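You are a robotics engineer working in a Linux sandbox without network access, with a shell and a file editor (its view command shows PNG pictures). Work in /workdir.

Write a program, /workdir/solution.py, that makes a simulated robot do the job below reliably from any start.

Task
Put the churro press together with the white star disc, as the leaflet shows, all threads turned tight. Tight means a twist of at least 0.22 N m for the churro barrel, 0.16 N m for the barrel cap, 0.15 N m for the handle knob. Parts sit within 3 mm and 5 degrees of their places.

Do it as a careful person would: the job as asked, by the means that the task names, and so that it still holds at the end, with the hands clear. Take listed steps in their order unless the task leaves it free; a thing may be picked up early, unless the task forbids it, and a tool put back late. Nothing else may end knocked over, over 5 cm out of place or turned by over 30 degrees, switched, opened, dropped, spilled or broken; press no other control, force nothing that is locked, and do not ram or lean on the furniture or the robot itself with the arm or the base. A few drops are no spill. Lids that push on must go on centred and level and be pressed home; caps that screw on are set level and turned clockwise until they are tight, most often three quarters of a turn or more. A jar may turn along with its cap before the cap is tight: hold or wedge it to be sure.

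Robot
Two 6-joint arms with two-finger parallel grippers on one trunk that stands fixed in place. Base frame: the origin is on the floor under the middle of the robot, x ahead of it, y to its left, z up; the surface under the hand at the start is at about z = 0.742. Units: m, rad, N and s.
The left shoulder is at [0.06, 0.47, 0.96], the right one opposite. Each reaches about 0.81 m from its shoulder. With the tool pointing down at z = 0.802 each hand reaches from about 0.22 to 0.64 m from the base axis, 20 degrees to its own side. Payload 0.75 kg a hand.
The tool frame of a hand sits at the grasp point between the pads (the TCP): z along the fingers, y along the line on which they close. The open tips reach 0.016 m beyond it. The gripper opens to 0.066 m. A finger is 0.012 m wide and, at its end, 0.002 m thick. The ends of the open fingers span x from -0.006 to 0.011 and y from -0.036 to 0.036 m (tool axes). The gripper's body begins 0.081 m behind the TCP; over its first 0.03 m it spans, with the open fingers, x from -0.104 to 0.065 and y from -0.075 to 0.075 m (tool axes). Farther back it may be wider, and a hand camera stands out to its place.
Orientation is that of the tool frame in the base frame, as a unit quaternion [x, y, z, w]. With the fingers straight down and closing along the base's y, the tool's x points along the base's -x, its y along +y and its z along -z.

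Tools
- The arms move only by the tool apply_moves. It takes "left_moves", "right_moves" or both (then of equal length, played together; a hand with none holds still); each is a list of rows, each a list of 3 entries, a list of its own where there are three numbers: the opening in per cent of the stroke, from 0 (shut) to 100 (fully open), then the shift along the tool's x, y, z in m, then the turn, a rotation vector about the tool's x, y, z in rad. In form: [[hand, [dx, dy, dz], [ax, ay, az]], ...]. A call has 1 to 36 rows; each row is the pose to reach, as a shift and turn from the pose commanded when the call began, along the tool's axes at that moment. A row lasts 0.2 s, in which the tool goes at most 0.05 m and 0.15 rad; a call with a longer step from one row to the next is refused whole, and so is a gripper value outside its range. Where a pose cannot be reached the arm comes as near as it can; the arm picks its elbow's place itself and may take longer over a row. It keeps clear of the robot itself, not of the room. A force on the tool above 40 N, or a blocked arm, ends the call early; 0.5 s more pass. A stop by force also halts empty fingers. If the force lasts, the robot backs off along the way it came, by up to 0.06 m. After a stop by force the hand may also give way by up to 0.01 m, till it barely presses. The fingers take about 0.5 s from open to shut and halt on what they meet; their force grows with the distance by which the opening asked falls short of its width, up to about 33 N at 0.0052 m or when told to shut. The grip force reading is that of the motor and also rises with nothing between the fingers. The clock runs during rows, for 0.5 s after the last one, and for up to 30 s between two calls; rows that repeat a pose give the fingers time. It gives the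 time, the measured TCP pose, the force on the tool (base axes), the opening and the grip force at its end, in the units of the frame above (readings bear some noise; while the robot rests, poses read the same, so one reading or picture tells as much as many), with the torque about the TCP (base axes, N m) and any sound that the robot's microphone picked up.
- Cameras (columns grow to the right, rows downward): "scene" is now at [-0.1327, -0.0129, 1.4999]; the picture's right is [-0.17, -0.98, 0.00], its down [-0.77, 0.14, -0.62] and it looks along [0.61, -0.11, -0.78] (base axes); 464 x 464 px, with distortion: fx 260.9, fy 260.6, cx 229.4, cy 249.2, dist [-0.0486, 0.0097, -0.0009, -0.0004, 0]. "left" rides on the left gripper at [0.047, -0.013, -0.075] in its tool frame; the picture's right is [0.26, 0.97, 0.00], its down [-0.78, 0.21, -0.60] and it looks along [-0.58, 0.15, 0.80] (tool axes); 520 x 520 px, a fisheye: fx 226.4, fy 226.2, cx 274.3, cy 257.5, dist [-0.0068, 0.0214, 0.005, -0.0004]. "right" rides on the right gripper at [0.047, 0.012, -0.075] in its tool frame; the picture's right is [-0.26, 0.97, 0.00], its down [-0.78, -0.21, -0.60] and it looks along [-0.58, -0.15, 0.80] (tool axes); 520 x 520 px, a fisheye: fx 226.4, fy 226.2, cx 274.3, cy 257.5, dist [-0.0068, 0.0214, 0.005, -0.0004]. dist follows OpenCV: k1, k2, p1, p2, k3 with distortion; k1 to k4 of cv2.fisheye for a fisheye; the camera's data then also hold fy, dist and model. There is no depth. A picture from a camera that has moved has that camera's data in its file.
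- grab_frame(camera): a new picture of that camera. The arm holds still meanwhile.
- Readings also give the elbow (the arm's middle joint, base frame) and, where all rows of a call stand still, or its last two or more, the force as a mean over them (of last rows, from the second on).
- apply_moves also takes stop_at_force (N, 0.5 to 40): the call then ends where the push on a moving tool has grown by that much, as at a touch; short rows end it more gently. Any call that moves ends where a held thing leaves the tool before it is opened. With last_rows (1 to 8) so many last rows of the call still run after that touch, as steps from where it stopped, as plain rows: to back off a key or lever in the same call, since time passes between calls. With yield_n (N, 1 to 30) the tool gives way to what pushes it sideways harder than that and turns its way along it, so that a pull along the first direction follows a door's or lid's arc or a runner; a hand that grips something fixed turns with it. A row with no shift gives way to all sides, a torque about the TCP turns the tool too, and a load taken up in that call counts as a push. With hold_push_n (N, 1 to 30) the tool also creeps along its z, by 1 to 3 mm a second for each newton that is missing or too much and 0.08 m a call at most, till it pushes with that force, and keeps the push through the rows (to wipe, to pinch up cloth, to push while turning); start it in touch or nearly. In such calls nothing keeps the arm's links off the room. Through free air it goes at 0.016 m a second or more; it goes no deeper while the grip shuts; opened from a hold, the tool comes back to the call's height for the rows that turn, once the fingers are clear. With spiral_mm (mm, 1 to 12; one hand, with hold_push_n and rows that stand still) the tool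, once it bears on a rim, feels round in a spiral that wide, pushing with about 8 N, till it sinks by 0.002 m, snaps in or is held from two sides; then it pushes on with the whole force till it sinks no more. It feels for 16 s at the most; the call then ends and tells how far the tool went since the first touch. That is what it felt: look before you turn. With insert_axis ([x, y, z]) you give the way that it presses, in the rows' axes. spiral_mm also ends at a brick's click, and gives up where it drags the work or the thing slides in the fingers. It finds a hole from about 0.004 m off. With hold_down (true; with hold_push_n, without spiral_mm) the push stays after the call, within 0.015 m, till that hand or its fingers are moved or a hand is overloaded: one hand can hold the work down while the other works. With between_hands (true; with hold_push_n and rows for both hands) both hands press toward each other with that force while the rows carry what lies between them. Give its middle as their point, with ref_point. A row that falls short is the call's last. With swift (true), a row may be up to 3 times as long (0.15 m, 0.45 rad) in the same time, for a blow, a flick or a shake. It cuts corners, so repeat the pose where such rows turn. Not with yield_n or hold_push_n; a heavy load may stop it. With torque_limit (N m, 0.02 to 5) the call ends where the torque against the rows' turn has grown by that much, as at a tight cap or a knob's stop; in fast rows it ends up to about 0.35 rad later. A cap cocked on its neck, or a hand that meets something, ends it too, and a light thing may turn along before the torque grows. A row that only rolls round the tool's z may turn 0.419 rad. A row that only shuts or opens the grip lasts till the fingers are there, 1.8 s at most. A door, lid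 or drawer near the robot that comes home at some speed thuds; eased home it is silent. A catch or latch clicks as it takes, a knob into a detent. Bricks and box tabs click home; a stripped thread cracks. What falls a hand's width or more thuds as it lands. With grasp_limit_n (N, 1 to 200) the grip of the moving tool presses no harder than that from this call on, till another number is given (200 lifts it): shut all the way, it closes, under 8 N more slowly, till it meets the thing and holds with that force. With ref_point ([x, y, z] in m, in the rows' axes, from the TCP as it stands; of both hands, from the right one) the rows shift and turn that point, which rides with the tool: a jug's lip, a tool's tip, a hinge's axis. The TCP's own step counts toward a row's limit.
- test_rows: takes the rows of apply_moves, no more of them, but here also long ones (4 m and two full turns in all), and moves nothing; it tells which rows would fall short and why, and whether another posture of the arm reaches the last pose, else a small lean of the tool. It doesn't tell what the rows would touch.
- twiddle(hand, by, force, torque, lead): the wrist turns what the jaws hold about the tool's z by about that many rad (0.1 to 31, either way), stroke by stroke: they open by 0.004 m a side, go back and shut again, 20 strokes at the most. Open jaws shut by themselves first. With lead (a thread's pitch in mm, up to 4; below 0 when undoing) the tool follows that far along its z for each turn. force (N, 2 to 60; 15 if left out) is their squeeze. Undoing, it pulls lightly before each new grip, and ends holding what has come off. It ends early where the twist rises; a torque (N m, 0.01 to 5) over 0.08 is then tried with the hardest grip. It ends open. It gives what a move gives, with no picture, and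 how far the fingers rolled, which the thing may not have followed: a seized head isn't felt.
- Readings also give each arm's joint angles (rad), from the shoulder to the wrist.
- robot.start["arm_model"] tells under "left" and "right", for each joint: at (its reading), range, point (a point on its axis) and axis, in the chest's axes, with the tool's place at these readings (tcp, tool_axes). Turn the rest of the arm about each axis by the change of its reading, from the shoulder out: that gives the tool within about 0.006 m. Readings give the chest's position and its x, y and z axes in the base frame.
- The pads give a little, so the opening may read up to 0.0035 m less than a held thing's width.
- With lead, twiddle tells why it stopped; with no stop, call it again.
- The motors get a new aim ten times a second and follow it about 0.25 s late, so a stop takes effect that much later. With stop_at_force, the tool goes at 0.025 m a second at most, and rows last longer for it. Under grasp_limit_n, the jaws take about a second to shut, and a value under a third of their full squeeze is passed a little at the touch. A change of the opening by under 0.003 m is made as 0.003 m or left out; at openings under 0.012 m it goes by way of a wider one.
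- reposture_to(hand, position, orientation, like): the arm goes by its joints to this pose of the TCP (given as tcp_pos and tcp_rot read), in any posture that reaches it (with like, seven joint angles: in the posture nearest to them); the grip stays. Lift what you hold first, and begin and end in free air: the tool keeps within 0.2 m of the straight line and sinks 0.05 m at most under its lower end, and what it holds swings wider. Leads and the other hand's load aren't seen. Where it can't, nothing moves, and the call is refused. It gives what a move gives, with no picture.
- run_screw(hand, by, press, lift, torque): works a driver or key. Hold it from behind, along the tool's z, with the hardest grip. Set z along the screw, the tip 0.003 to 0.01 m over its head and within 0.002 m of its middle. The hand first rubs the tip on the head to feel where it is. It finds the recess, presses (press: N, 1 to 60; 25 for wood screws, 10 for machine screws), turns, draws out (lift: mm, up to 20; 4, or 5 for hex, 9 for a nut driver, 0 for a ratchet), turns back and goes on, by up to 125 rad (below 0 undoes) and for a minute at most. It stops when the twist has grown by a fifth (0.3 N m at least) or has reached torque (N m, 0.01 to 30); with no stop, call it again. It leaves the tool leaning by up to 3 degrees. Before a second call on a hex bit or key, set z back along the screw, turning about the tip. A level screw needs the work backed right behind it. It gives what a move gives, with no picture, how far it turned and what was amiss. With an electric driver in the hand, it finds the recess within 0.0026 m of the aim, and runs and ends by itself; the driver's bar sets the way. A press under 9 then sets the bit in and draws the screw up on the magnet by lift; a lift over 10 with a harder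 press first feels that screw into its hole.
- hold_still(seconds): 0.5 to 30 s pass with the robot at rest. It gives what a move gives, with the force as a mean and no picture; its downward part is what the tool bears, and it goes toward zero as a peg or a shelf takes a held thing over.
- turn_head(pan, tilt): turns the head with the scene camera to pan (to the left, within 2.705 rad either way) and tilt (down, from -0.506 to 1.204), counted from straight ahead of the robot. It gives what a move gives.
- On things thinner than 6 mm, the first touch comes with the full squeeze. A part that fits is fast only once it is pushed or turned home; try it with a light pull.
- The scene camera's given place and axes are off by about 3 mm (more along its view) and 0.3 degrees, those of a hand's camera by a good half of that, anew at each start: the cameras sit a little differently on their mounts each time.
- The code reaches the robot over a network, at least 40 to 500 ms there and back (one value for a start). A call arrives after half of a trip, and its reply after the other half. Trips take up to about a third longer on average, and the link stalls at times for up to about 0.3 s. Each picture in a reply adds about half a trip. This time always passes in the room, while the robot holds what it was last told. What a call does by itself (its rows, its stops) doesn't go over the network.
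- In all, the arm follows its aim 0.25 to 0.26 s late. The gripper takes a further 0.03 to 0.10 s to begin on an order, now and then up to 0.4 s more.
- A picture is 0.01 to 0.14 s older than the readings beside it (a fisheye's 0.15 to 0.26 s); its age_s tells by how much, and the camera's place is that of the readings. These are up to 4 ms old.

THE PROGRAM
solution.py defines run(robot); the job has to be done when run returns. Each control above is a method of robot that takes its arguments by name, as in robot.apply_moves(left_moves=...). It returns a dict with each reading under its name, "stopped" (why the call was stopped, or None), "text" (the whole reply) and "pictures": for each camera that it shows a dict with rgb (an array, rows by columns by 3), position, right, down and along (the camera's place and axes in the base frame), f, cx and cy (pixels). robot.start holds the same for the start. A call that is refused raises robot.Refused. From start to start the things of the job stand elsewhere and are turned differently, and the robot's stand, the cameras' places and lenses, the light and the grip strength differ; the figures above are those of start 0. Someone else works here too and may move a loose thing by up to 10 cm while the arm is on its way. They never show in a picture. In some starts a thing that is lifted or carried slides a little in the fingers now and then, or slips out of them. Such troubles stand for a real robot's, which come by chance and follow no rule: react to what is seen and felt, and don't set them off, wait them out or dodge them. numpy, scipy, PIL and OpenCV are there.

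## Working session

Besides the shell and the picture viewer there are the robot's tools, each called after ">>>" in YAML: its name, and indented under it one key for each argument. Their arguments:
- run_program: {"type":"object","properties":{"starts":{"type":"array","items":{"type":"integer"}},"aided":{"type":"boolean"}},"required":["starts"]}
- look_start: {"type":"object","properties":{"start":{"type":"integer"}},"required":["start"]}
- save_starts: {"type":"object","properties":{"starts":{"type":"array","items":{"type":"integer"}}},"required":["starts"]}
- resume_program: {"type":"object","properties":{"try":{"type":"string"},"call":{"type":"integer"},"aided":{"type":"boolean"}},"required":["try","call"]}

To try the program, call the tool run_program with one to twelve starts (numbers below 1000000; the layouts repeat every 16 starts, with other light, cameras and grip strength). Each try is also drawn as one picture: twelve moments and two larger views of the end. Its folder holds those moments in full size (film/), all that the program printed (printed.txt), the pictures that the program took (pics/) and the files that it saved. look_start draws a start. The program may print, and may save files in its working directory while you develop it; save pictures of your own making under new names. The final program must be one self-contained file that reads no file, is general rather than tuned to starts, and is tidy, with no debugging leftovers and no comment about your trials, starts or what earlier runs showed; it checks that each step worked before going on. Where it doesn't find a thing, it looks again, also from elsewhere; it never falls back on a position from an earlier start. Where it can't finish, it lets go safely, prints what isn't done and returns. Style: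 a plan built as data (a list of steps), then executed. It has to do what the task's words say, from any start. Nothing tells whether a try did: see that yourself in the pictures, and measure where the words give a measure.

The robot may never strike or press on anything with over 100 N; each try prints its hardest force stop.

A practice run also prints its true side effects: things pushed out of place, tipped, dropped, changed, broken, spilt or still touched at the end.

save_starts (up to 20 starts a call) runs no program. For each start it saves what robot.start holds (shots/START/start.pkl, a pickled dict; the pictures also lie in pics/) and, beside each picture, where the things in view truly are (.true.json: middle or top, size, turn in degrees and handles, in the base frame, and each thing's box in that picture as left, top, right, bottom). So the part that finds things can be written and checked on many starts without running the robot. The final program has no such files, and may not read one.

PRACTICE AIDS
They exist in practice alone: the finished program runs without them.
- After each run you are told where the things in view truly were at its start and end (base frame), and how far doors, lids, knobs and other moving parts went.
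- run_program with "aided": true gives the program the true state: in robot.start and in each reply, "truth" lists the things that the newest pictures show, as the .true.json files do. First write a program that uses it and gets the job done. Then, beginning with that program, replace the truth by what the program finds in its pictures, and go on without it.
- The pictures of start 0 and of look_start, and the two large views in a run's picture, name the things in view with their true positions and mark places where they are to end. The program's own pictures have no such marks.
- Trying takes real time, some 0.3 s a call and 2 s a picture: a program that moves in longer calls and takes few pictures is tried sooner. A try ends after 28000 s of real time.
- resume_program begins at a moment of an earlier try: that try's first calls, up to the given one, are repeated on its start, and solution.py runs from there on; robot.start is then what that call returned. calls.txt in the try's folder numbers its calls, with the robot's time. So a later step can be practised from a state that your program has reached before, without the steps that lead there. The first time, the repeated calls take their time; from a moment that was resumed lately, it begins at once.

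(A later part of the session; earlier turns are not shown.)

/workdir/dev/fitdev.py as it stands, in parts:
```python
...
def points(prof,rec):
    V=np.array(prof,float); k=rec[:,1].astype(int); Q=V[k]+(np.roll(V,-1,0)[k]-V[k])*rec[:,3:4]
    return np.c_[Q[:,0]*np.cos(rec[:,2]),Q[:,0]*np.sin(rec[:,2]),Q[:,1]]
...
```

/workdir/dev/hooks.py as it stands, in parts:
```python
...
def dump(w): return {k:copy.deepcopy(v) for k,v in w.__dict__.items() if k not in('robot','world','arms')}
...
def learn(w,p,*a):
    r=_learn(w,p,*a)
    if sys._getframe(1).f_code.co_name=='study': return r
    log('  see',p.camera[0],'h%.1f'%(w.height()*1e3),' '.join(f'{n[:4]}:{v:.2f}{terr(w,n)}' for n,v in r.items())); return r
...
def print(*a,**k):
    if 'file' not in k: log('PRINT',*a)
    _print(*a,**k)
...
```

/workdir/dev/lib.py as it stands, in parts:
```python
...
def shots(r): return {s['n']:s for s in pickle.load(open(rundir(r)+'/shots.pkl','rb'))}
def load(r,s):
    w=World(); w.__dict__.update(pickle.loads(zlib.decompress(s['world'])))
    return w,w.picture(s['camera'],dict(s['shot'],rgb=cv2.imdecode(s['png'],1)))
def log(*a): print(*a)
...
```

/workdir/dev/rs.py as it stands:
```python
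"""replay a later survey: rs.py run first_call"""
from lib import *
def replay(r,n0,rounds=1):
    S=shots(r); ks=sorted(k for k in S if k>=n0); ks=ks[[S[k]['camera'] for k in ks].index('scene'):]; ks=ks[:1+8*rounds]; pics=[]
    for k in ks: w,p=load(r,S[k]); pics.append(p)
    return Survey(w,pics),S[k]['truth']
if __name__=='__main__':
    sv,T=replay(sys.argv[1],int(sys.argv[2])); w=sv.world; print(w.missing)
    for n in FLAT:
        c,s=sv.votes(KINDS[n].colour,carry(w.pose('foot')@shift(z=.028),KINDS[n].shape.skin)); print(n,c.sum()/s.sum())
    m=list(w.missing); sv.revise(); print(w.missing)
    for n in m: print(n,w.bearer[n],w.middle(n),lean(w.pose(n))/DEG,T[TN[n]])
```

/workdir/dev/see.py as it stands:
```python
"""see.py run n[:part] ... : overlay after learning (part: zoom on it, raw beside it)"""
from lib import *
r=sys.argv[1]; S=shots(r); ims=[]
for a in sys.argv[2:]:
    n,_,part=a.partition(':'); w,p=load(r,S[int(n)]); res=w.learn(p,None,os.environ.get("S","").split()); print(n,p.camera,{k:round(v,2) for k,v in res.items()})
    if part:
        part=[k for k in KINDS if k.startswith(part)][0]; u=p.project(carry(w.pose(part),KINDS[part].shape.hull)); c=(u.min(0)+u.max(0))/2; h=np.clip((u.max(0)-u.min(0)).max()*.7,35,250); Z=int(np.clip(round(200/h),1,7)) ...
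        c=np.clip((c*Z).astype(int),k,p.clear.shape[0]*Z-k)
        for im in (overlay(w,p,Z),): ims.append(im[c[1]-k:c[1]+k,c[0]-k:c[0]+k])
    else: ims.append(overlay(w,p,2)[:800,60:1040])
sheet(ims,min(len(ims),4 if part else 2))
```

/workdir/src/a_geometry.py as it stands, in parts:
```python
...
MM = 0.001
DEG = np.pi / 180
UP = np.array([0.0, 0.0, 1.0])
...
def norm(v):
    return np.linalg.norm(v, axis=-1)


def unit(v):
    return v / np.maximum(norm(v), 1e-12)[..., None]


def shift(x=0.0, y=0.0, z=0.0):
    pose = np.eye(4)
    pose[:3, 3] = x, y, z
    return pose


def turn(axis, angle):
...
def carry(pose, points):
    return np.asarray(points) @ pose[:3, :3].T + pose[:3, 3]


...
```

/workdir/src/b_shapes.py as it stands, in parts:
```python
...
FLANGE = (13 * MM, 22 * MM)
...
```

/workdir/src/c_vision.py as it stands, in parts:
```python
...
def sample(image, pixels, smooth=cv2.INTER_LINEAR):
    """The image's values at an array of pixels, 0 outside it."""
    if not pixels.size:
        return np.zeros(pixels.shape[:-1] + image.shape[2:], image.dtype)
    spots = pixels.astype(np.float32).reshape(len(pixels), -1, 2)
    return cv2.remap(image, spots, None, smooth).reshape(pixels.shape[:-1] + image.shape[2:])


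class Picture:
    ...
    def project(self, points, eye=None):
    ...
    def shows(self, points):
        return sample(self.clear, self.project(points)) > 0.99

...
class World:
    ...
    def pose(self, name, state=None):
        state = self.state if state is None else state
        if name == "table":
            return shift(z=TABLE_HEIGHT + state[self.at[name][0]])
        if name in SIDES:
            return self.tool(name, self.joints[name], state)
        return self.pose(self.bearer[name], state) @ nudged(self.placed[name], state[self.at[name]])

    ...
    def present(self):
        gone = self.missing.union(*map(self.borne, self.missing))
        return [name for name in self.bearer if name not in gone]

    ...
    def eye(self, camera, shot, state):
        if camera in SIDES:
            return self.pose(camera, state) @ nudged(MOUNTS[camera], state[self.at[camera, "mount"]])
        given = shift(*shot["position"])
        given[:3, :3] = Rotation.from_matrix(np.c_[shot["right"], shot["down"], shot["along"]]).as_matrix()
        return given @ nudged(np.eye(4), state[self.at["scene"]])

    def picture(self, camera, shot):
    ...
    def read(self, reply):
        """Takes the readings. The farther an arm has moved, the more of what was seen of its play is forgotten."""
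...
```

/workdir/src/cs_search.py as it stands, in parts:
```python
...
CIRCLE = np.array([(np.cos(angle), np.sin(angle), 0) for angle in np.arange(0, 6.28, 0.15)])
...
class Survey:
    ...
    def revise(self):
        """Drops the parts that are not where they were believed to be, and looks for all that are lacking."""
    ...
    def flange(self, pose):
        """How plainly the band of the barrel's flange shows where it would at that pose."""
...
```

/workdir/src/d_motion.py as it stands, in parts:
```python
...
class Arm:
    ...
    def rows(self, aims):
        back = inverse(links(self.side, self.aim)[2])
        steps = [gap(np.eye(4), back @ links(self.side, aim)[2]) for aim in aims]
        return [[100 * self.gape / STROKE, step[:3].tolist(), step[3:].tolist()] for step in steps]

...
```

>>> run_program:
  starts: [0,1,2,3,4,6,7,9]
  aided: true

```text
start 0: the program ran to its end; ended at 1845 s after 835 calls; force stops 1, the hardest at 40 N; side effects: none; picture: runs/044_start0/film.png
truly, at the start (base frame, m): churro press foot middle [0.578, -0.172, 0.76], turned 139.0 degrees; star disc middle [0.415, 0.167, 0.763], turned 88.0 degrees; sealing ring middle [0.33, 0.17, 0.762], turned 88.0 degrees; plunger middle [0.397, -0.033, 0.828], turned 10.0 degrees; cross handle middle [0.485, 0.036, 0.749], turned 152.0 degrees; churro barrel middle [0.71, -0.286, 0.769], turned 114.0 degrees; barrel cap middle [0.404, -0.182, 0.752], turned 12.0 degrees; handle knob middle [0.483, -0.167, 0.752], turned -68.0 degrees; disc board middle [0.415, 0.167, 0.751], turned -92.0 degrees; ribbon disc middle [0.5, 0.163, 0.763], turned 88.0 degrees; clamp bar middle [0.546, 0.285, 0.749], turned -92.0 degrees; hoof yoke middle [0.558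, 0.36, 0.778], turned -92.0 degrees
truly, at the end (base frame, m): churro press foot middle [0.306, -0.092, 0.76], turned 69.0 degrees; plunger middle [0.298, -0.091, 0.858], turned -1.0 degrees; cross handle middle [0.485, 0.036, 0.749], turned 152.0 degrees; churro barrel middle [0.306, -0.092, 0.83], turned 137.0 degrees; barrel cap middle [0.296, -0.09, 0.894], turned 155.0 degrees; handle knob middle [0.488, -0.194, 0.752], turned -76.0 degrees; wooden post middle [0.397, 0.473, 0.756], turned -92.0 degrees; wooden brace middle [0.4, 0.673, 0.751], turned -92.0 degrees; brown pizza box right front ear middle [0.46, -0.708, 0.744], turned to -0.0 degrees (shut 90.0, open 0.0); glide ring middle [0.413, 0.77, 0.747], turned 88.0 degrees
truly, parts that move: brown pizza box right front ear turns from 90 (shut) to 0 (open) degrees: -0 at the start, -0 to -0 on the way, -0 at the end; brown pizza box inner wall turns from 90 (shut) to 0 (open) degrees: 0 at the start, 0 to 0 on the way, 0 at the end; brown pizza box wall top turns from 90 (shut) to 0 (open) degrees: -0 at the start, -0 to -0 on the way, -0 at the end; brown pizza box front wall turns from 90 (shut) to 0 (open) degrees: -0 at the start, -0 to -0 on the way, -0 at the end; brown pizza box left front ear turns from 90 (shut) to 0 (open) degrees: -0 at the start, -0 to -0 on the way, -0 at the end
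screw barrel: the fingers missed the barrel
put_on cap: the cap does not sit in its place
tighten cap: the right arm fell short: stopped in row 3 (right hand): the force on the tool passed its limit at 40 N (the readings are from after the stop); the commanded pose is now the measured one
tighten cap: the cap is not where it should be
tighten cap: the cap is not where it should be
done 8 calls 834

start 1: the program ran to its end; ended at 2671 s after 1461 calls; force stops 0; side effects: none; picture: runs/044_start1/film.png
truly, at the start (base frame, m): churro press foot middle [0.586, -0.044, 0.751], turned -85.0 degrees; star disc middle [0.412, 0.283, 0.754], turned 76.0 degrees; sealing ring middle [0.33, 0.303, 0.753], turned 76.0 degrees; plunger middle [0.474, -0.045, 0.819], turned 49.0 degrees; cross handle middle [0.366, -0.054, 0.74], turned -50.0 degrees; churro barrel middle [0.548, 0.058, 0.76], turned -178.0 degrees; barrel cap middle [0.395, 0.126, 0.743], turned -55.0 degrees; handle knob middle [0.532, 0.151, 0.743], turned -9.0 degrees; disc board middle [0.412, 0.283, 0.742], turned -104.0 degrees; ribbon disc middle [0.495, 0.262, 0.754], turned 76.0 degrees; clamp bar middle [0.519, 0.388, 0.74], turned -90.0 degrees; hoof yoke middle [0.529, 0.463, 0.769], turned -90.0 degrees; wooden post middle [0.365, 0.57, 0.747], turned -90.0 degrees
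truly, at the end (base frame, m): churro press foot middle [0.333, -0.067, 0.751], turned -54.0 degrees; plunger middle [0.492, -0.144, 0.746], turned 66.0 degrees; cross handle middle [0.322, 0.07, 0.74], turned -1.0 degrees; churro barrel middle [0.333, -0.067, 0.821], turned -179.0 degrees; barrel cap middle [0.414, -0.18, 0.743], turned -23.0 degrees; handle knob middle [0.443, -0.115, 0.743], turned -40.0 degrees; wooden post middle [0.365, 0.57, 0.747], turned -90.0 degrees; brown pizza box right front ear middle [0.466, -0.608, 0.735], turned to -0.0 degrees (shut 90.0, open 0.0); wooden brace middle [0.361, 0.77, 0.742], turned -90.0 degrees; hoof yoke middle [0.529, 0.463, 0.769], turned -90.0 degrees; disc board middle [0.412, 0.283, 0.742], turned -104.0 degrees
truly, parts that move: brown pizza box right front ear turns from 90 (shut) to 0 (open) degrees: -0 at the start, -0 to -0 on the way, -0 at the end; brown pizza box inner wall turns from 90 (shut) to 0 (open) degrees: 0 at the start, 0 to 0 on the way, 0 at the end; brown pizza box wall top turns from 90 (shut) to 0 (open) degrees: -0 at the start, -0 to -0 on the way, -0 at the end; brown pizza box front wall turns from 90 (shut) to 0 (open) degrees: -0 at the start, -0 to -0 on the way, -0 at the end; brown pizza box left front ear turns from 90 (shut) to 0 (open) degrees: -0 at the start, -0 to -0 on the way, -0 at the end; brown pizza box right side turns from 90 (shut) to 0 (open) degrees: 0 at the start, 0 to 0 on the way, 0 at the end
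site foot: the fingers missed the foot
drop_in ring: the left arm fell short: stopped in row 18 (left hand): the held thing left the tool; the commanded pose is now the measured one
drop_in ring: the ring does not sit in its place
put_on barrel: the barrel does not sit in its place
tighten barrel: the barrel does not draw tight
tighten barrel: the barrel does not draw tight
tighten barrel: the barrel does not draw tight
done 5 calls 1460

start 2: the program ran to its end; ended at 1566 s after 807 calls; force stops 0; side effects: none; picture: runs/044_start2/film.png
truly, at the start (base frame, m): churro press foot middle [0.464, 0.131, 0.757], turned 174.0 degrees; star disc middle [0.393, 0.275, 0.76], turned 92.0 degrees; sealing ring middle [0.308, 0.271, 0.759], turned 92.0 degrees; plunger middle [0.356, 0.097, 0.825], turned -86.0 degrees; cross handle middle [0.555, -0.039, 0.746], turned -176.0 degrees; churro barrel middle [0.335, -0.097, 0.765], turned 70.0 degrees; barrel cap middle [0.597, 0.122, 0.749], turned -77.0 degrees; handle knob middle [0.445, 0.388, 0.748], turned 168.0 degrees; disc board middle [0.393, 0.275, 0.748], turned -88.0 degrees; ribbon disc middle [0.478, 0.279, 0.76], turned 92.0 degrees; clamp bar middle [0.48, 0.455, 0.746], turned -83.0 degrees; hoof yoke middle [0.481, 0.53, 0.775], turned -83.0 degrees
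truly, at the end (base frame, m): churro press foot middle [0.339, -0.07, 0.757], turned -84.0 degrees; cross handle middle [0.338, -0.07, 0.924], turned 50.0 degrees; churro barrel middle [0.339, -0.07, 0.827], turned -131.0 degrees; barrel cap middle [0.339, -0.07, 0.888], turned 9.0 degrees; handle knob middle [0.338, -0.07, 0.941], turned -97.0 degrees; wooden post middle [0.305, 0.617, 0.753], turned -83.0 degrees; hoof yoke middle [0.481, 0.53, 0.775], turned -83.0 degrees; clamp bar middle [0.48, 0.455, 0.746], turned -83.0 degrees; disc board middle [0.395, 0.274, 0.748], turned -87.0 degrees; wooden brace middle [0.276, 0.815, 0.748], turned -83.0 degrees
truly, parts that move: brown pizza box inner wall turns from 90 (shut) to 0 (open) degrees: 0 at the start, 0 to 0 on the way, 0 at the end; brown pizza box right front ear turns from 90 (shut) to 0 (open) degrees: -0 at the start, -0 to -0 on the way, -0 at the end; brown pizza box wall top turns from 90 (shut) to 0 (open) degrees: -0 at the start, -0 to -0 on the way, -0 at the end; brown pizza box front wall turns from 90 (shut) to 0 (open) degrees: -0 at the start, -0 to -0 on the way, -0 at the end; brown pizza box left front ear turns from 90 (shut) to 0 (open) degrees: -0 at the start, -0 to -0 on the way, -0 at the end
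site foot: the knob cannot be brought to its place as it is held
done 13 calls 806

start 3: the program ran to its end; ended at 1618 s after 748 calls; force stops 0; side effects: none; picture: runs/044_start3/film.png
truly, at the start (base frame, m): churro press foot middle [0.568, -0.169, 0.759], turned 168.0 degrees; star disc middle [0.509, 0.162, 0.762], turned 85.0 degrees; sealing ring middle [0.424, 0.169, 0.761], turned 85.0 degrees; plunger middle [0.504, -0.264, 0.827], turned -18.0 degrees; cross handle middle [0.586, 0.035, 0.748], turned 61.0 degrees; churro barrel middle [0.367, -0.172, 0.767], turned 170.0 degrees; barrel cap middle [0.388, -0.007, 0.751], turned -96.0 degrees; handle knob middle [0.451, -0.086, 0.75], turned 177.0 degrees; disc board middle [0.509, 0.162, 0.75], turned -95.0 degrees; clamp bar middle [0.515, 0.262, 0.748], turned -89.0 degrees; ribbon disc middle [0.593, 0.155, 0.762], turned 85.0 degrees; hoof yoke middle [0.523, 0.337, 0.777], turned -89.0 degrees; wooden post middle [0.356, 0.44, 0.755], turned -89.0 degrees
truly, at the end (base frame, m): churro press foot middle [0.314, -0.071, 0.759], turned -145.0 degrees; plunger middle [0.314, -0.07, 0.855], turned 47.0 degrees; cross handle middle [0.313, -0.07, 0.926], turned 50.0 degrees; churro barrel middle [0.314, -0.071, 0.829], turned -88.0 degrees; barrel cap middle [0.314, -0.071, 0.89], turned -137.0 degrees; handle knob middle [0.313, -0.07, 0.943], turned -168.0 degrees; wooden post middle [0.356, 0.44, 0.755], turned -89.0 degrees; wooden brace middle [0.347, 0.64, 0.75], turned -89.0 degrees; glide ring middle [0.355, 0.738, 0.745], turned 91.0 degrees; ham stand board middle [0.518, 0.587, 0.765], turned -89.0 degrees
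truly, parts that move: brown pizza box right front ear turns from 90 (shut) to 0 (open) degrees: -0 at the start, -0 to -0 on the way, -0 at the end; brown pizza box inner wall turns from 90 (shut) to 0 (open) degrees: 0 at the start, 0 to 0 on the way, 0 at the end
site foot: the knob is not where it should be
done 13 calls 747

start 4: the program ran to its end; ended at 1717 s after 840 calls; force stops 0; side effects: none; picture: runs/044_start4/film.png
truly, at the start (base frame, m): churro press foot middle [0.352, -0.039, 0.75], turned 9.0 degrees; star disc middle [0.344, 0.13, 0.753], turned 90.0 degrees; sealing ring middle [0.259, 0.129, 0.752], turned 90.0 degrees; plunger middle [0.555, -0.222, 0.818], turned -59.0 degrees; cross handle middle [0.315, -0.32, 0.739], turned 31.0 degrees; churro barrel middle [0.35, -0.198, 0.759], turned -159.0 degrees; barrel cap middle [0.525, -0.026, 0.742], turned 178.0 degrees; handle knob middle [0.505, 0.059, 0.741], turned -11.0 degrees; disc board middle [0.344, 0.13, 0.741], turned -90.0 degrees; ribbon disc middle [0.429, 0.13, 0.753], turned 90.0 degrees; clamp bar middle [0.438, 0.277, 0.739], turned -86.0 degrees; hoof yoke middle [0.443, 0.352, 0.768], turned -86.0 degrees; wooden post middle [0.271, 0.448, 0.746], turned -86.0 degrees; leaflet middle [0.724, 0.048, 0.865], turned -81.0 degrees
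truly, at the end (base frame, m): churro press foot middle [0.354, -0.057, 0.75], turned -35.0 degrees; plunger middle [0.355, -0.057, 0.846], turned -79.0 degrees; cross handle middle [0.355, -0.056, 0.917], turned 101.0 degrees; churro barrel middle [0.354, -0.057, 0.82], turned 58.0 degrees; barrel cap middle [0.354, -0.057, 0.881], turned -121.0 degrees; handle knob middle [0.355, -0.056, 0.934], turned 53.0 degrees; wooden post middle [0.271, 0.448, 0.746], turned -86.0 degrees; wooden brace middle [0.252, 0.647, 0.741], turned -86.0 degrees; ham stand board middle [0.425, 0.602, 0.756], turned -86.0 degrees; glide ring middle [0.255, 0.745, 0.736], turned 94.0 degrees; hoof yoke middle [0.443, 0.352, 0.768], turned -86.0 degrees; brown pizza box right front ear middle [0.458, -0.72, 0.733], turned to -0.0 degrees (shut 90.0, open 0.0)
truly, parts that move: brown pizza box inner wall turns from 90 (shut) to 0 (open) degrees: 0 at the start, 0 to 0 on the way, 0 at the end; brown pizza box wall top turns from 90 (shut) to 0 (open) degrees: -0 at the start, -0 to -0 on the way, -0 at the end; brown pizza box right front ear turns from 90 (shut) to 0 (open) degrees: -0 at the start, -0 to -0 on the way, -0 at the end; brown pizza box front wall turns from 90 (shut) to 0 (open) degrees: -0 at the start, -0 to -0 on the way, -0 at the end
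site foot: the cap is not where it should be
done 13 calls 839

start 6: the program ran to its end; ended at 787 s after 227 calls; force stops 0; side effects: churro ring is still touched; picture: runs/044_start6/film.png
truly, at the start (base frame, m): churro press foot middle [0.58, 0.179, 0.757], turned -148.0 degrees; star disc middle [0.509, 0.339, 0.76], turned 98.0 degrees; sealing ring middle [0.425, 0.327, 0.759], turned 98.0 degrees; plunger middle [0.307, 0.027, 0.826], turned 86.0 degrees; cross handle middle [0.456, -0.17, 0.747], turned 143.0 degrees; churro barrel middle [0.432, 0.048, 0.766], turned 18.0 degrees; barrel cap middle [0.488, -0.068, 0.749], turned 73.0 degrees; handle knob middle [0.603, -0.02, 0.749], turned 13.0 degrees; disc board middle [0.509, 0.339, 0.748], turned -82.0 degrees; ribbon disc middle [0.593, 0.35, 0.76], turned 98.0 degrees; clamp bar middle [0.509, 0.431, 0.746], turned -85.0 degrees; hoof yoke middle [0.512, 0.507, 0.775], turned -85.0 degrees
truly, at the end (base frame, m): churro press foot middle [0.242, -0.523, 1.069], turned -10.0 degrees; star disc middle [0.509, 0.339, 0.76], turned 98.0 degrees; sealing ring middle [0.425, 0.327, 0.759], turned 98.0 degrees; plunger middle [0.352, 0.172, 0.753], turned -167.0 degrees; cross handle middle [0.456, -0.17, 0.747], turned 143.0 degrees; churro barrel middle [0.432, 0.048, 0.766], turned 18.0 degrees; barrel cap middle [0.347, -0.144, 0.749], turned -151.0 degrees; handle knob middle [0.603, -0.02, 0.749], turned 13.0 degrees; wooden post middle [0.337, 0.598, 0.753], turned -85.0 degrees; hoof yoke middle [0.512, 0.507, 0.775], turned -85.0 degrees; clamp bar middle [0.509, 0.431, 0.746], turned -85.0 degrees; wooden brace middle [0.314, 0.797, 0.748], turned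 -85.0 degrees
truly, parts that move: brown pizza box inner wall turns from 90 (shut) to 0 (open) degrees: 0 at the start, 0 to 0 on the way, 0 at the end; brown pizza box wall top turns from 90 (shut) to 0 (open) degrees: -0 at the start, -0 to -0 on the way, -0 at the end; brown pizza box right front ear turns from 90 (shut) to 0 (open) degrees: -0 at the start, -0 to -0 on the way, -0 at the end; brown pizza box front wall turns from 90 (shut) to 0 (open) degrees: -0 at the start, -0 to -0 on the way, -0 at the end
site foot: the fingers missed the foot
site foot: not to be found: foot
site foot: not to be found: foot
done 0 calls 226

start 7: the program ran to its end; ended at 2458 s after 1006 calls; force stops 0; side effects: none; picture: runs/044_start7/film.png
truly, at the start (base frame, m): churro press foot middle [0.551, 0.116, 0.766], turned -4.0 degrees; star disc middle [0.452, 0.271, 0.769], turned 102.0 degrees; sealing ring middle [0.368, 0.254, 0.768], turned 102.0 degrees; plunger middle [0.385, -0.16, 0.834], turned 24.0 degrees; cross handle middle [0.362, -0.044, 0.755], turned 148.0 degrees; churro barrel middle [0.505, -0.096, 0.775], turned 36.0 degrees; barrel cap middle [0.444, 0.055, 0.758], turned -98.0 degrees; handle knob middle [0.566, 0.004, 0.757], turned 37.0 degrees; ribbon disc middle [0.535, 0.288, 0.769], turned 102.0 degrees; disc board middle [0.452, 0.271, 0.757], turned -78.0 degrees; clamp bar middle [0.51, 0.387, 0.755], turned -92.0 degrees; hoof yoke middle [0.522, 0.461, 0.784], turned -92.0 degrees; wooden post middle [0.361, 0.573, 0.762], turned -92.0 degrees; leaflet middle [0.752, 0.129, 0.881], turned -81.0 degrees
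truly, at the end (base frame, m): churro press foot middle [0.339, -0.056, 0.785], turned -35.0 degrees; star disc middle [0.341, -0.053, 0.785], turned 136.0 degrees; plunger middle [0.401, 0.019, 0.792], turned 49.0 degrees; cross handle middle [0.448, 0.076, 0.798], turned -19.0 degrees; churro barrel middle [0.384, -0.002, 0.79], turned 137.0 degrees; barrel cap middle [0.423, 0.045, 0.794], turned -39.0 degrees; wooden post middle [0.361, 0.573, 0.762], turned -92.0 degrees; brown pizza box right front ear middle [0.429, -0.607, 0.749], turned to -0.0 degrees (shut 90.0, open 0.0); hoof yoke middle [0.522, 0.461, 0.784], turned -92.0 degrees; wooden brace middle [0.362, 0.774, 0.757], turned -92.0 degrees; brown pizza box right side middle [0.425, -0.724, 0.749], turned to 0.0 degrees (shut 90.0, open 0.0); clamp bar middle [0.51, 0.387, 0.755], turned -92.0 degrees; brown pizza box inner wall middle [0.541, -0.558, 0.749], turned to 0.0 degrees (shut 90.0, open 0.0); brown pizza box wall top middle [0.54, -0.585, 0.749], turned to -0.0 degrees (shut 90.0, open 0.0)
truly, parts that move: brown pizza box right front ear turns from 90 (shut) to 0 (open) degrees: -0 at the start, -0 to -0 on the way, -0 at the end; brown pizza box right side turns from 90 (shut) to 0 (open) degrees: 0 at the start, 0 to 0 on the way, 0 at the end; brown pizza box inner wall turns from 90 (shut) to 0 (open) degrees: 0 at the start, 0 to 0 on the way, 0 at the end; brown pizza box wall top turns from 90 (shut) to 0 (open) degrees: -0 at the start, -0 to -0 on the way, -0 at the end; brown pizza box left front ear turns from 90 (shut) to 0 (open) degrees: -0 at the start, -0 to -0 on the way, -0 at the end; brown pizza box front wall turns from 90 (shut) to 0 (open) degrees: -0 at the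 start, -0 to -0 on the way, -0 at the end
site foot: the right arm fell short: stopped in row 5 (right hand): the held thing left the tool; the commanded pose is now the measured one
drop_in ring: the ring does not sit in its place
put_on barrel: the fingers missed the barrel
put_on knob: the knob cannot be brought to its place as it is held
put_on knob: the knob is not where it should be
put_on knob: not to be found: star disc, ring, foot
done 11 calls 1005

start 9: the program ran to its end; ended at 1558 s after 812 calls; force stops 0; side effects: none; picture: runs/044_start9/film.png
truly, at the start (base frame, m): churro press foot middle [0.505, -0.173, 0.75], turned 138.0 degrees; star disc middle [0.512, 0.157, 0.753], turned 84.0 degrees; sealing ring middle [0.427, 0.166, 0.752], turned 84.0 degrees; plunger middle [0.631, -0.064, 0.819], turned -82.0 degrees; cross handle middle [0.377, -0.019, 0.74], turned -93.0 degrees; churro barrel middle [0.613, 0.029, 0.759], turned 8.0 degrees; barrel cap middle [0.642, -0.147, 0.742], turned -47.0 degrees; handle knob middle [0.424, 0.07, 0.742], turned -3.0 degrees; disc board middle [0.512, 0.157, 0.741], turned -96.0 degrees; ribbon disc middle [0.596, 0.149, 0.753], turned 84.0 degrees
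truly, at the end (base frame, m): churro press foot middle [0.345, -0.072, 0.75], turned -154.0 degrees; plunger middle [0.344, -0.072, 0.847], turned -84.0 degrees; cross handle middle [0.344, -0.072, 0.918], turned -81.0 degrees; churro barrel middle [0.345, -0.072, 0.82], turned -159.0 degrees; barrel cap middle [0.345, -0.072, 0.882], turned 66.0 degrees; handle knob middle [0.344, -0.072, 0.934], turned -74.0 degrees; wooden post middle [0.408, 0.557, 0.746], turned -91.0 degrees; wooden brace middle [0.406, 0.757, 0.741], turned -91.0 degrees; brown pizza box right front ear middle [0.496, -0.622, 0.734], turned to -0.0 degrees (shut 90.0, open 0.0)
truly, parts that move: brown pizza box right front ear turns from 90 (shut) to 0 (open) degrees: -0 at the start, -0 to -0 on the way, -0 at the end; brown pizza box inner wall turns from 90 (shut) to 0 (open) degrees: 0 at the start, 0 to 0 on the way, 0 at the end; brown pizza box wall top turns from 90 (shut) to 0 (open) degrees: -0 at the start, -0 to -0 on the way, -0 at the end
put_on knob: the knob cannot be brought to its place as it is held
done 13 calls 811
```

```bash
cd /workdir; for s in 0 1 2 3 4 6 7 9; do ./lg 044_start$s | grep "FOUND" | awk -v s=$s '{printf "%s:%s est %s true %s/%s | ",s,$5,$3"/"$4,$NF,$(NF-2)}'; echo; done; X='boar|ribb|hand|knob' W=150 ./pr 044_start0 12 0 | head -42
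```

```text
0:star est 0/111 true 0/-179.0 | 0:cap est 0/-49 true 180/-63.0 | 0:knob est 180/108 true 180/-76.0 | 
1:cap est 0/-64 true 180/-23.0 | 1:plunger est 97/-90 true 96/66.0 | 
2:foot est 100/-89 true 101/-5.0 | 2:plunger est 97/-86 true 96/35.0 | 2:knob est 90/-90 true 90/-179.0 | 
3:ring est 0/-87 true 0/129.0 | 3:cap est 90/-90 true 90/1.0 | 
4:star est 0/86 true 0/-165.0 | 4:cap est 180/-163 true 180/148.0 | 4:knob est 180/63 true 180/-90.0 | 

7:plunger est 97/-85 true 96/-177.0 | 7:foot est 0/-66 true 0/-73.0 | 7:knob est 90/-88 true 90/1.0 | 
9:ring est 0/-36 true 0/-158.0 | 9:cap est 90/-90 true 90/-180.0 | 9:knob est 90/-88 true 90/-178.0 | 
295 = 0.0521 barrel [0.553, -0.241, 0.836] yaw -180.0 tilt 179
296 roll -2.8 2.7999999999999803 0.07731034769798048 0.12062832166062865
298 see r foot:0.91[-1 -2 -0] barr:0.78[-1 -1 -0]
298 LINE_UP barrel foot
300 see r foot:0.81[-1 -2 -0] barr:0.77[-1 -1 0]
302 see r foot:0.83[-1 -2 -0] barr:0.76[0 -1 -0]
302 = [ 0.12 -0.05 0.4 0.29 0.1 0.04] barrel [0.331, -0.069, 0.843] yaw -150.0 tilt 179 foot [0.332, -0.068, 0.76] yaw 155.0 tilt 0
309 CHECK_SEATED right barrel
310 see r foot:0.64[-1 -2 -0] barr:0.68[-1 -3 2]
310 = [ 1.41 -1.14 -2.49] barrel [0.323, -0.07, 0.83] yaw 126.0 tilt 180 foot [0.324, -0.071, 0.76] yaw 82.0 tilt 0
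310 STEP 4 screw barrel t None real 930
311 roll -2.8 2.7999999999999803 0.08183064519447918 0.1251863905190746
314 PRINT screw barrel: the fingers missed the barrel
--
512 roll -2.8 2.7999999999999803 0.02934942011805898 0.03586584839346385
514 see r foot:0.83[-1 -2 -0] cap:0.69[-1 -3 6] plun:0.93[-1 -3 1] barr:0.77[-1 -2 1]
514 LINE_UP cap plunger
516 see r foot:0.82[-2 -2 -0] cap:0.68[-2 -3 6] plun:0.96[-1 -2 1] barr:0.77[-2 -2 1]
519 see r foot:0.94[-2 -2 -0] cap:0.68[-1 -3 5] plun:0.96[-1 -2 1] barr:0.80[-2 -2 1]
519 = [ 0.48 0.19 -0.06 0.16 -0.07 -0.01] cap [0.306, -0.105, 0.953] yaw -58.0 tilt 177 plunger [0.305, -0.105, 0.856] yaw -1.0 tilt 0
527 LINE_UP cap barrel
529 see r foot:0.88[-2 -2 -0] cap:0.78[-3 -2 5] plun:0.58[-2 -2 1] barr:0.66[-2 -2 1]
531 see r foot:0.88[-2 -1 -0] cap:0.74[-2 -2 5] plun:0.60[-2 -2 1] barr:0.81[-2 -2 1]
531 = [ 0.09 -0.17 -0.67 0.17 -0.36 0.17] cap [0.306, -0.105, 0.9] yaw -58.0 tilt 177 barrel [0.306, -0.105, 0.83] yaw 138.0 tilt 0
538 CHECK_SEATED right cap
539 see r foot:0.81[-0 -2 -0] cap:0.81[-2 -2 8] plun:0.70[-5 0 -4] barr:0.72[-0 -3 1]
539 PRINT put_on cap: the cap does not sit in its place
570 =  survey hand[-0 -2 -0] knob[-2 -4 -1]
570 STEP 7 put_on cap t 1310.8 real 1808
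570 STEP 8 tighten cap t 1310.8 real 1808
570 STEADY barrel
574 see l foot:0.78[-1 -2 -1] cap:0.58[-1 -2 5] plun:0.24[-6 -1 -4] barr:0.78[-1 -3 -2]
576 see l foot:0.67[-1 -2 -1] cap:0.47[-1 -2 5] plun:0.10[-6 -0 -5] barr:0.89[-1 -3 -2]
579 roll -2.8 2.7999999999999803 0.028274950523088822 0.037837262287406276
581 see r foot:0.89[-1 -2 -1] cap:0.86[-1 -2 5] plun:0.36[-6 -0 -4] barr:0.76[-1 -3 -2]
591 PRINT tighten cap: the right arm fell short: stopped in row 3 (right hand): the force on the tool passed its limit at 40 N (the readings are from 
623 =  survey hand[0 -3 -0] knob[-2 -4 -1]
623 STEP 8 tighten cap t 1466.5 real 2027
623 STEADY barrel
627 see l foot:0.78[-1 -3 -1] cap:0.14[3 2 6] plun:0.26[-2 3 -5] barr:0.84[-2 -3 -2]
629 see l foot:0.66[-1 -3 -1] cap:0.09[3 3 6] plun:0.00[-2 3 -5] barr:0.91[-2 -3 -2]
632 roll -2.8 2.7999999999999803 0.029708238638199436 0.03915788972559117
```

```bash
cd /workdir; ./lg 044_start0 | grep -n "SURVEY\|barrel" | head -12 | cut -c1-120; cd dev; cat > t_.py <<'E'
from rs import *
from multiprocessing import Pool
def one(r):
    sv,T=replay(r,0); sv.revise(); w=sv.world
    if 'barrel' not in w.present(): return print(r,'none')
    p=w.pose('barrel'); o=p@shift(z=.12)@turn('x',np.pi)
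    ok=np.cos(np.arctan2(p[1,2],p[0,2])-T['churro barrel']['yaw']*DEG)>0
    for q in sv.pictures: q.maps=None
    pickle.dump((sv.world.__dict__,[q.__dict__ for q in sv.pictures],p if ok else o),open('/tmp/sv_'+r+'.pkl','wb'))
    print(r[-2:],'OK' if ok else 'BAD',round(sv.flange(p)),round(sv.flange(o)),end=' | ',flush=True)
Pool(2).map(one,[d.split('/')[-1] for k in ('037','043','044') for d in sorted(glob.glob(f'/workdir/runs/{k}*'))],1)
E
timeout 570 python t_.py
```

```text
3:4 SURVEY
53:135 SURVEY
112:262 STEP 3 put_on barrel t None real 774
114:263 PICK barrel r -1.57 0.075
118:274 = 0.0486 barrel [0.708, -0.287, 0.803] yaw 92.0 tilt 92
119:274 SET_DOWN barrel [ 0.55 -0.24 0.74]
122:285 PICK barrel r 0.0 0.1
126:295 = 0.0521 barrel [0.553, -0.241, 0.836] yaw -180.0 tilt 179
129:298 LINE_UP barrel foot
132:302 = [ 0.12 -0.05 0.4 0.29 0.1 0.04] barrel [0.331, -0.069, 0.843] yaw -150.0 tilt 179 foot [0.332, -0.068, 0.76] y
133:307 twist 0.04 11.08 0.0498 barrel [0.325, -0.069, 0.831] yaw 126.0 tilt 178 foot [0.324, -0.071, 0.76] yaw 83.0 til
134:309 CHECK_SEATED right barrel
32 OK 1766 761 | 33 OK 5800 1305 | 34 OK 7330 1062 | 35 OK 4519 906 | 37 OK 7616 1398 | 39 OK 5030 980 | 42 OK 1206 675 | 43 OK 2946 541 | 44 OK 5935 1305 | 45 OK 6553 892 | 46 OK 5199 794 | 47 OK 5291 919 | 48 OK 1151 772 | 49 OK 12324 1735 | 50 OK 4158 1214 | 51 OK 5231 1279 | 52 OK 4162 961 | 53 OK 5804 1280 | 54 OK 5518 1007 | 55 OK 4945 856 | 56 OK 6032 1017 | 57 OK 4930 854 | 58 OK 2341 869 | 59 OK 5182 425 | t0 BAD 727 710 | t1 OK 8961 1368 | t2 OK 3532 1454 | t4 OK 8298 1339 | t3 OK 6863 946 | t6 OK 5094 956 | t7 OK 5687 1355 | t9 OK 3988 730 | 
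```

```bash
cd /workdir/dev; cat > t_.py <<'E'
from lib import *
import re
from multiprocessing import Pool
def fl(picture,pose):
    outward=carry(pose,CIRCLE)-pose[:3,3]; points=carry(pose,26.5*MM*CIRCLE[:,None]+np.linspace(*FLANGE,7)[:,None]*UP)
    facing=(unit(picture.eye[:3,3]-points)*outward[:,None]).sum(-1)>.5; rows=(facing&picture.shows(points)).all(1)
    return '%d/%d'%(norm(np.diff(sample(picture.rgb,picture.project(points[rows])),2,axis=1)).sum()/max(rows.sum(),1),rows.sum())
def one(d):
    r=d.split('/')[-1]; L=open(d+'/log.txt').read().split('\n'); i=[k for k,l in enumerate(L) if 'PICK barrel' in l]
    if not i: return
    ns=[int(l.split()[0]) for l in L[i[0]:i[0]+12] if ' see ' in l][:5]; S=shots(r); o=[]
    for n in ns:
        w,p=load(r,S[n]); w.learn(p,None,['barrel']); P=w.pose('barrel'); o.append(fl(p,P)+' v '+fl(p,P@shift(z=.12)@turn('x',np.pi)))
    print(r[-2:],L[i[0]].split()[3:5],' | '.join(o),flush=True)
Pool(2).map(one,[d for k in ('043','044') for d in sorted(glob.glob(f'/workdir/runs/{k}*'))],1)
E
timeout 570 python t_.py;  S=cap python see.py 044_start0 $(../lg 044_start0 | grep -A4 "PICK cap" | grep " see " | tail -3 | awk '{print $1":cap"}') $(../lg 043_start56 | grep -A4 "PICK cap" | grep " see " | tail -3 | awk '{print $1":cap"}' | head -0)
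```

```text
48 ["Hold(side='right',", 'tilt=1.0471975511965976,'] 0/0 v 26/5 | 0/0 v 0/0 | 0/0 v 0/0 | 0/0 v 0/0 | 0/0 v 0/0
49 ["Hold(side='left',", 'tilt=-1.3089969389957472,'] 516/11 v 36/11 | 656/9 v 36/11 | 0/0 v 48/9 | 0/0 v 30/9 | 339/1 v 44/11
51 ["Hold(side='right',", 'tilt=-1.3089969389957472,'] 439/11 v 37/11 | 554/10 v 38/10 | 618/10 v 52/8 | 298/10 v 43/8 | 357/10 v 47/11
50 ["Hold(side='right',", 'tilt=-1.0471975511965976,'] 496/11 v 26/11 | 636/10 v 22/10 | 340/10 v 27/8 | 164/10 v 37/8 | 211/10 v 32/11
53 ["Hold(side='right',", 'tilt=-1.0471975511965976,'] 168/9 v 22/12 | 217/8 v 28/12 | 512/6 v 50/7 | 164/6 v 27/8 | 252/6 v 18/11
52 ["Hold(side='right',", 'tilt=0.7853981633974483,'] 0/0 v 23/4 | 0/0 v 0/0 | 0/0 v 0/0 | 0/0 v 0/0 | 0/0 v 0/0
54 ["Hold(side='left',", 'tilt=-1.3089969389957472,'] 283/11 v 18/11 | 320/10 v 23/10 | 350/10 v 27/9 | 162/10 v 27/9 | 279/10 v 47/12
56 ["Hold(side='right',", 'tilt=-1.5707963267948966,'] 257/12 v 23/10 | 340/11 v 22/9 | 230/11 v 18/7 | 341/11 v 23/7 | 292/11 v 22/11
55 ["Hold(side='left',", 'tilt=-1.5707963267948966,'] 488/11 v 17/11 | 373/11 v 27/10 | 0/0 v 44/10 | 0/0 v 47/10 | 0/0 v 21/11
57 ["Hold(side='left',", 'tilt=-2.356194490192345,'] 0/0 v 0/0 | 0/0 v 0/0 | 0/0 v 0/0 | 0/0 v 0/0 | 0/0 v 0/0
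58 ["Hold(side='right',", 'tilt=-1.8325957145940461,'] 172/11 v 11/5 | 298/10 v 0/0 | 153/8 v 0/0 | 209/8 v 0/0 | 104/10 v 8/6
59 ["Hold(side='right',", 'tilt=-1.0471975511965976,'] 512/11 v 14/11 | 559/10 v 16/10 | 294/10 v 26/8 | 132/10 v 21/8 | 166/10 v 25/11
t0 ["Hold(side='right',", 'tilt=-1.5707963267948966,'] 45/11 v 398/10 | 50/11 v 580/9 | 57/10 v 504/7 | 44/10 v 417/7 | 50/11 v 411/10
t2 ["Hold(side='right',", 'tilt=-1.0471975511965976,'] 454/11 v 29/11 | 536/11 v 29/10 | 471/10 v 27/1 | 151/10 v 50/1 | 143/10 v 28/11
t1 ["Hold(side='left',", 'tilt=-1.3089969389957472,'] 424/11 v 24/11 | 334/9 v 28/11 | 0/0 v 24/7 | 0/0 v 17/7 | 0/0 v 35/12
t3 ["Hold(side='right',", 'tilt=-1.0471975511965976,'] 748/11 v 34/11 | 814/10 v 29/10 | 626/10 v 35/8 | 166/10 v 35/8 | 185/10 v 39/11
t4 ["Hold(side='right',", 'tilt=0.7853981633974483,'] 0/0 v 32/5 | 0/0 v 0/0 | 0/0 v 0/0 | 0/0 v 0/0 | 0/0 v 0/0
t7 ["Hold(side='left',", 'tilt=-1.3089969389957472,'] 580/12 v 34/12 | 734/10 v 40/11 | 8/13 v 9/12 | 107/12 v 33/9 | 170/10 v 30/6
t9 ["Hold(side='left',", 'tilt=-2.356194490192345,'] 0/0 v 0/0 | 0/0 v 0/0 | 0/0 v 0/0 | 0/0 v 0/0 | 0/0 v 0/0
497 right {'board': 0.8, 'foot': 0.71, 'cap': 0.7, 'handle': 0.93, 'barrel': 0.81, 'knob': 0.95}
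499 right {'board': 0.85, 'foot': 0.84, 'cap': 0.64, 'handle': 0.91, 'barrel': 1.0, 'knob': 0.99}
503 right {'foot': 0.79, 'cap': 0.56, 'handle': 0.97, 'barrel': 1.0, 'knob': 0.98}
```

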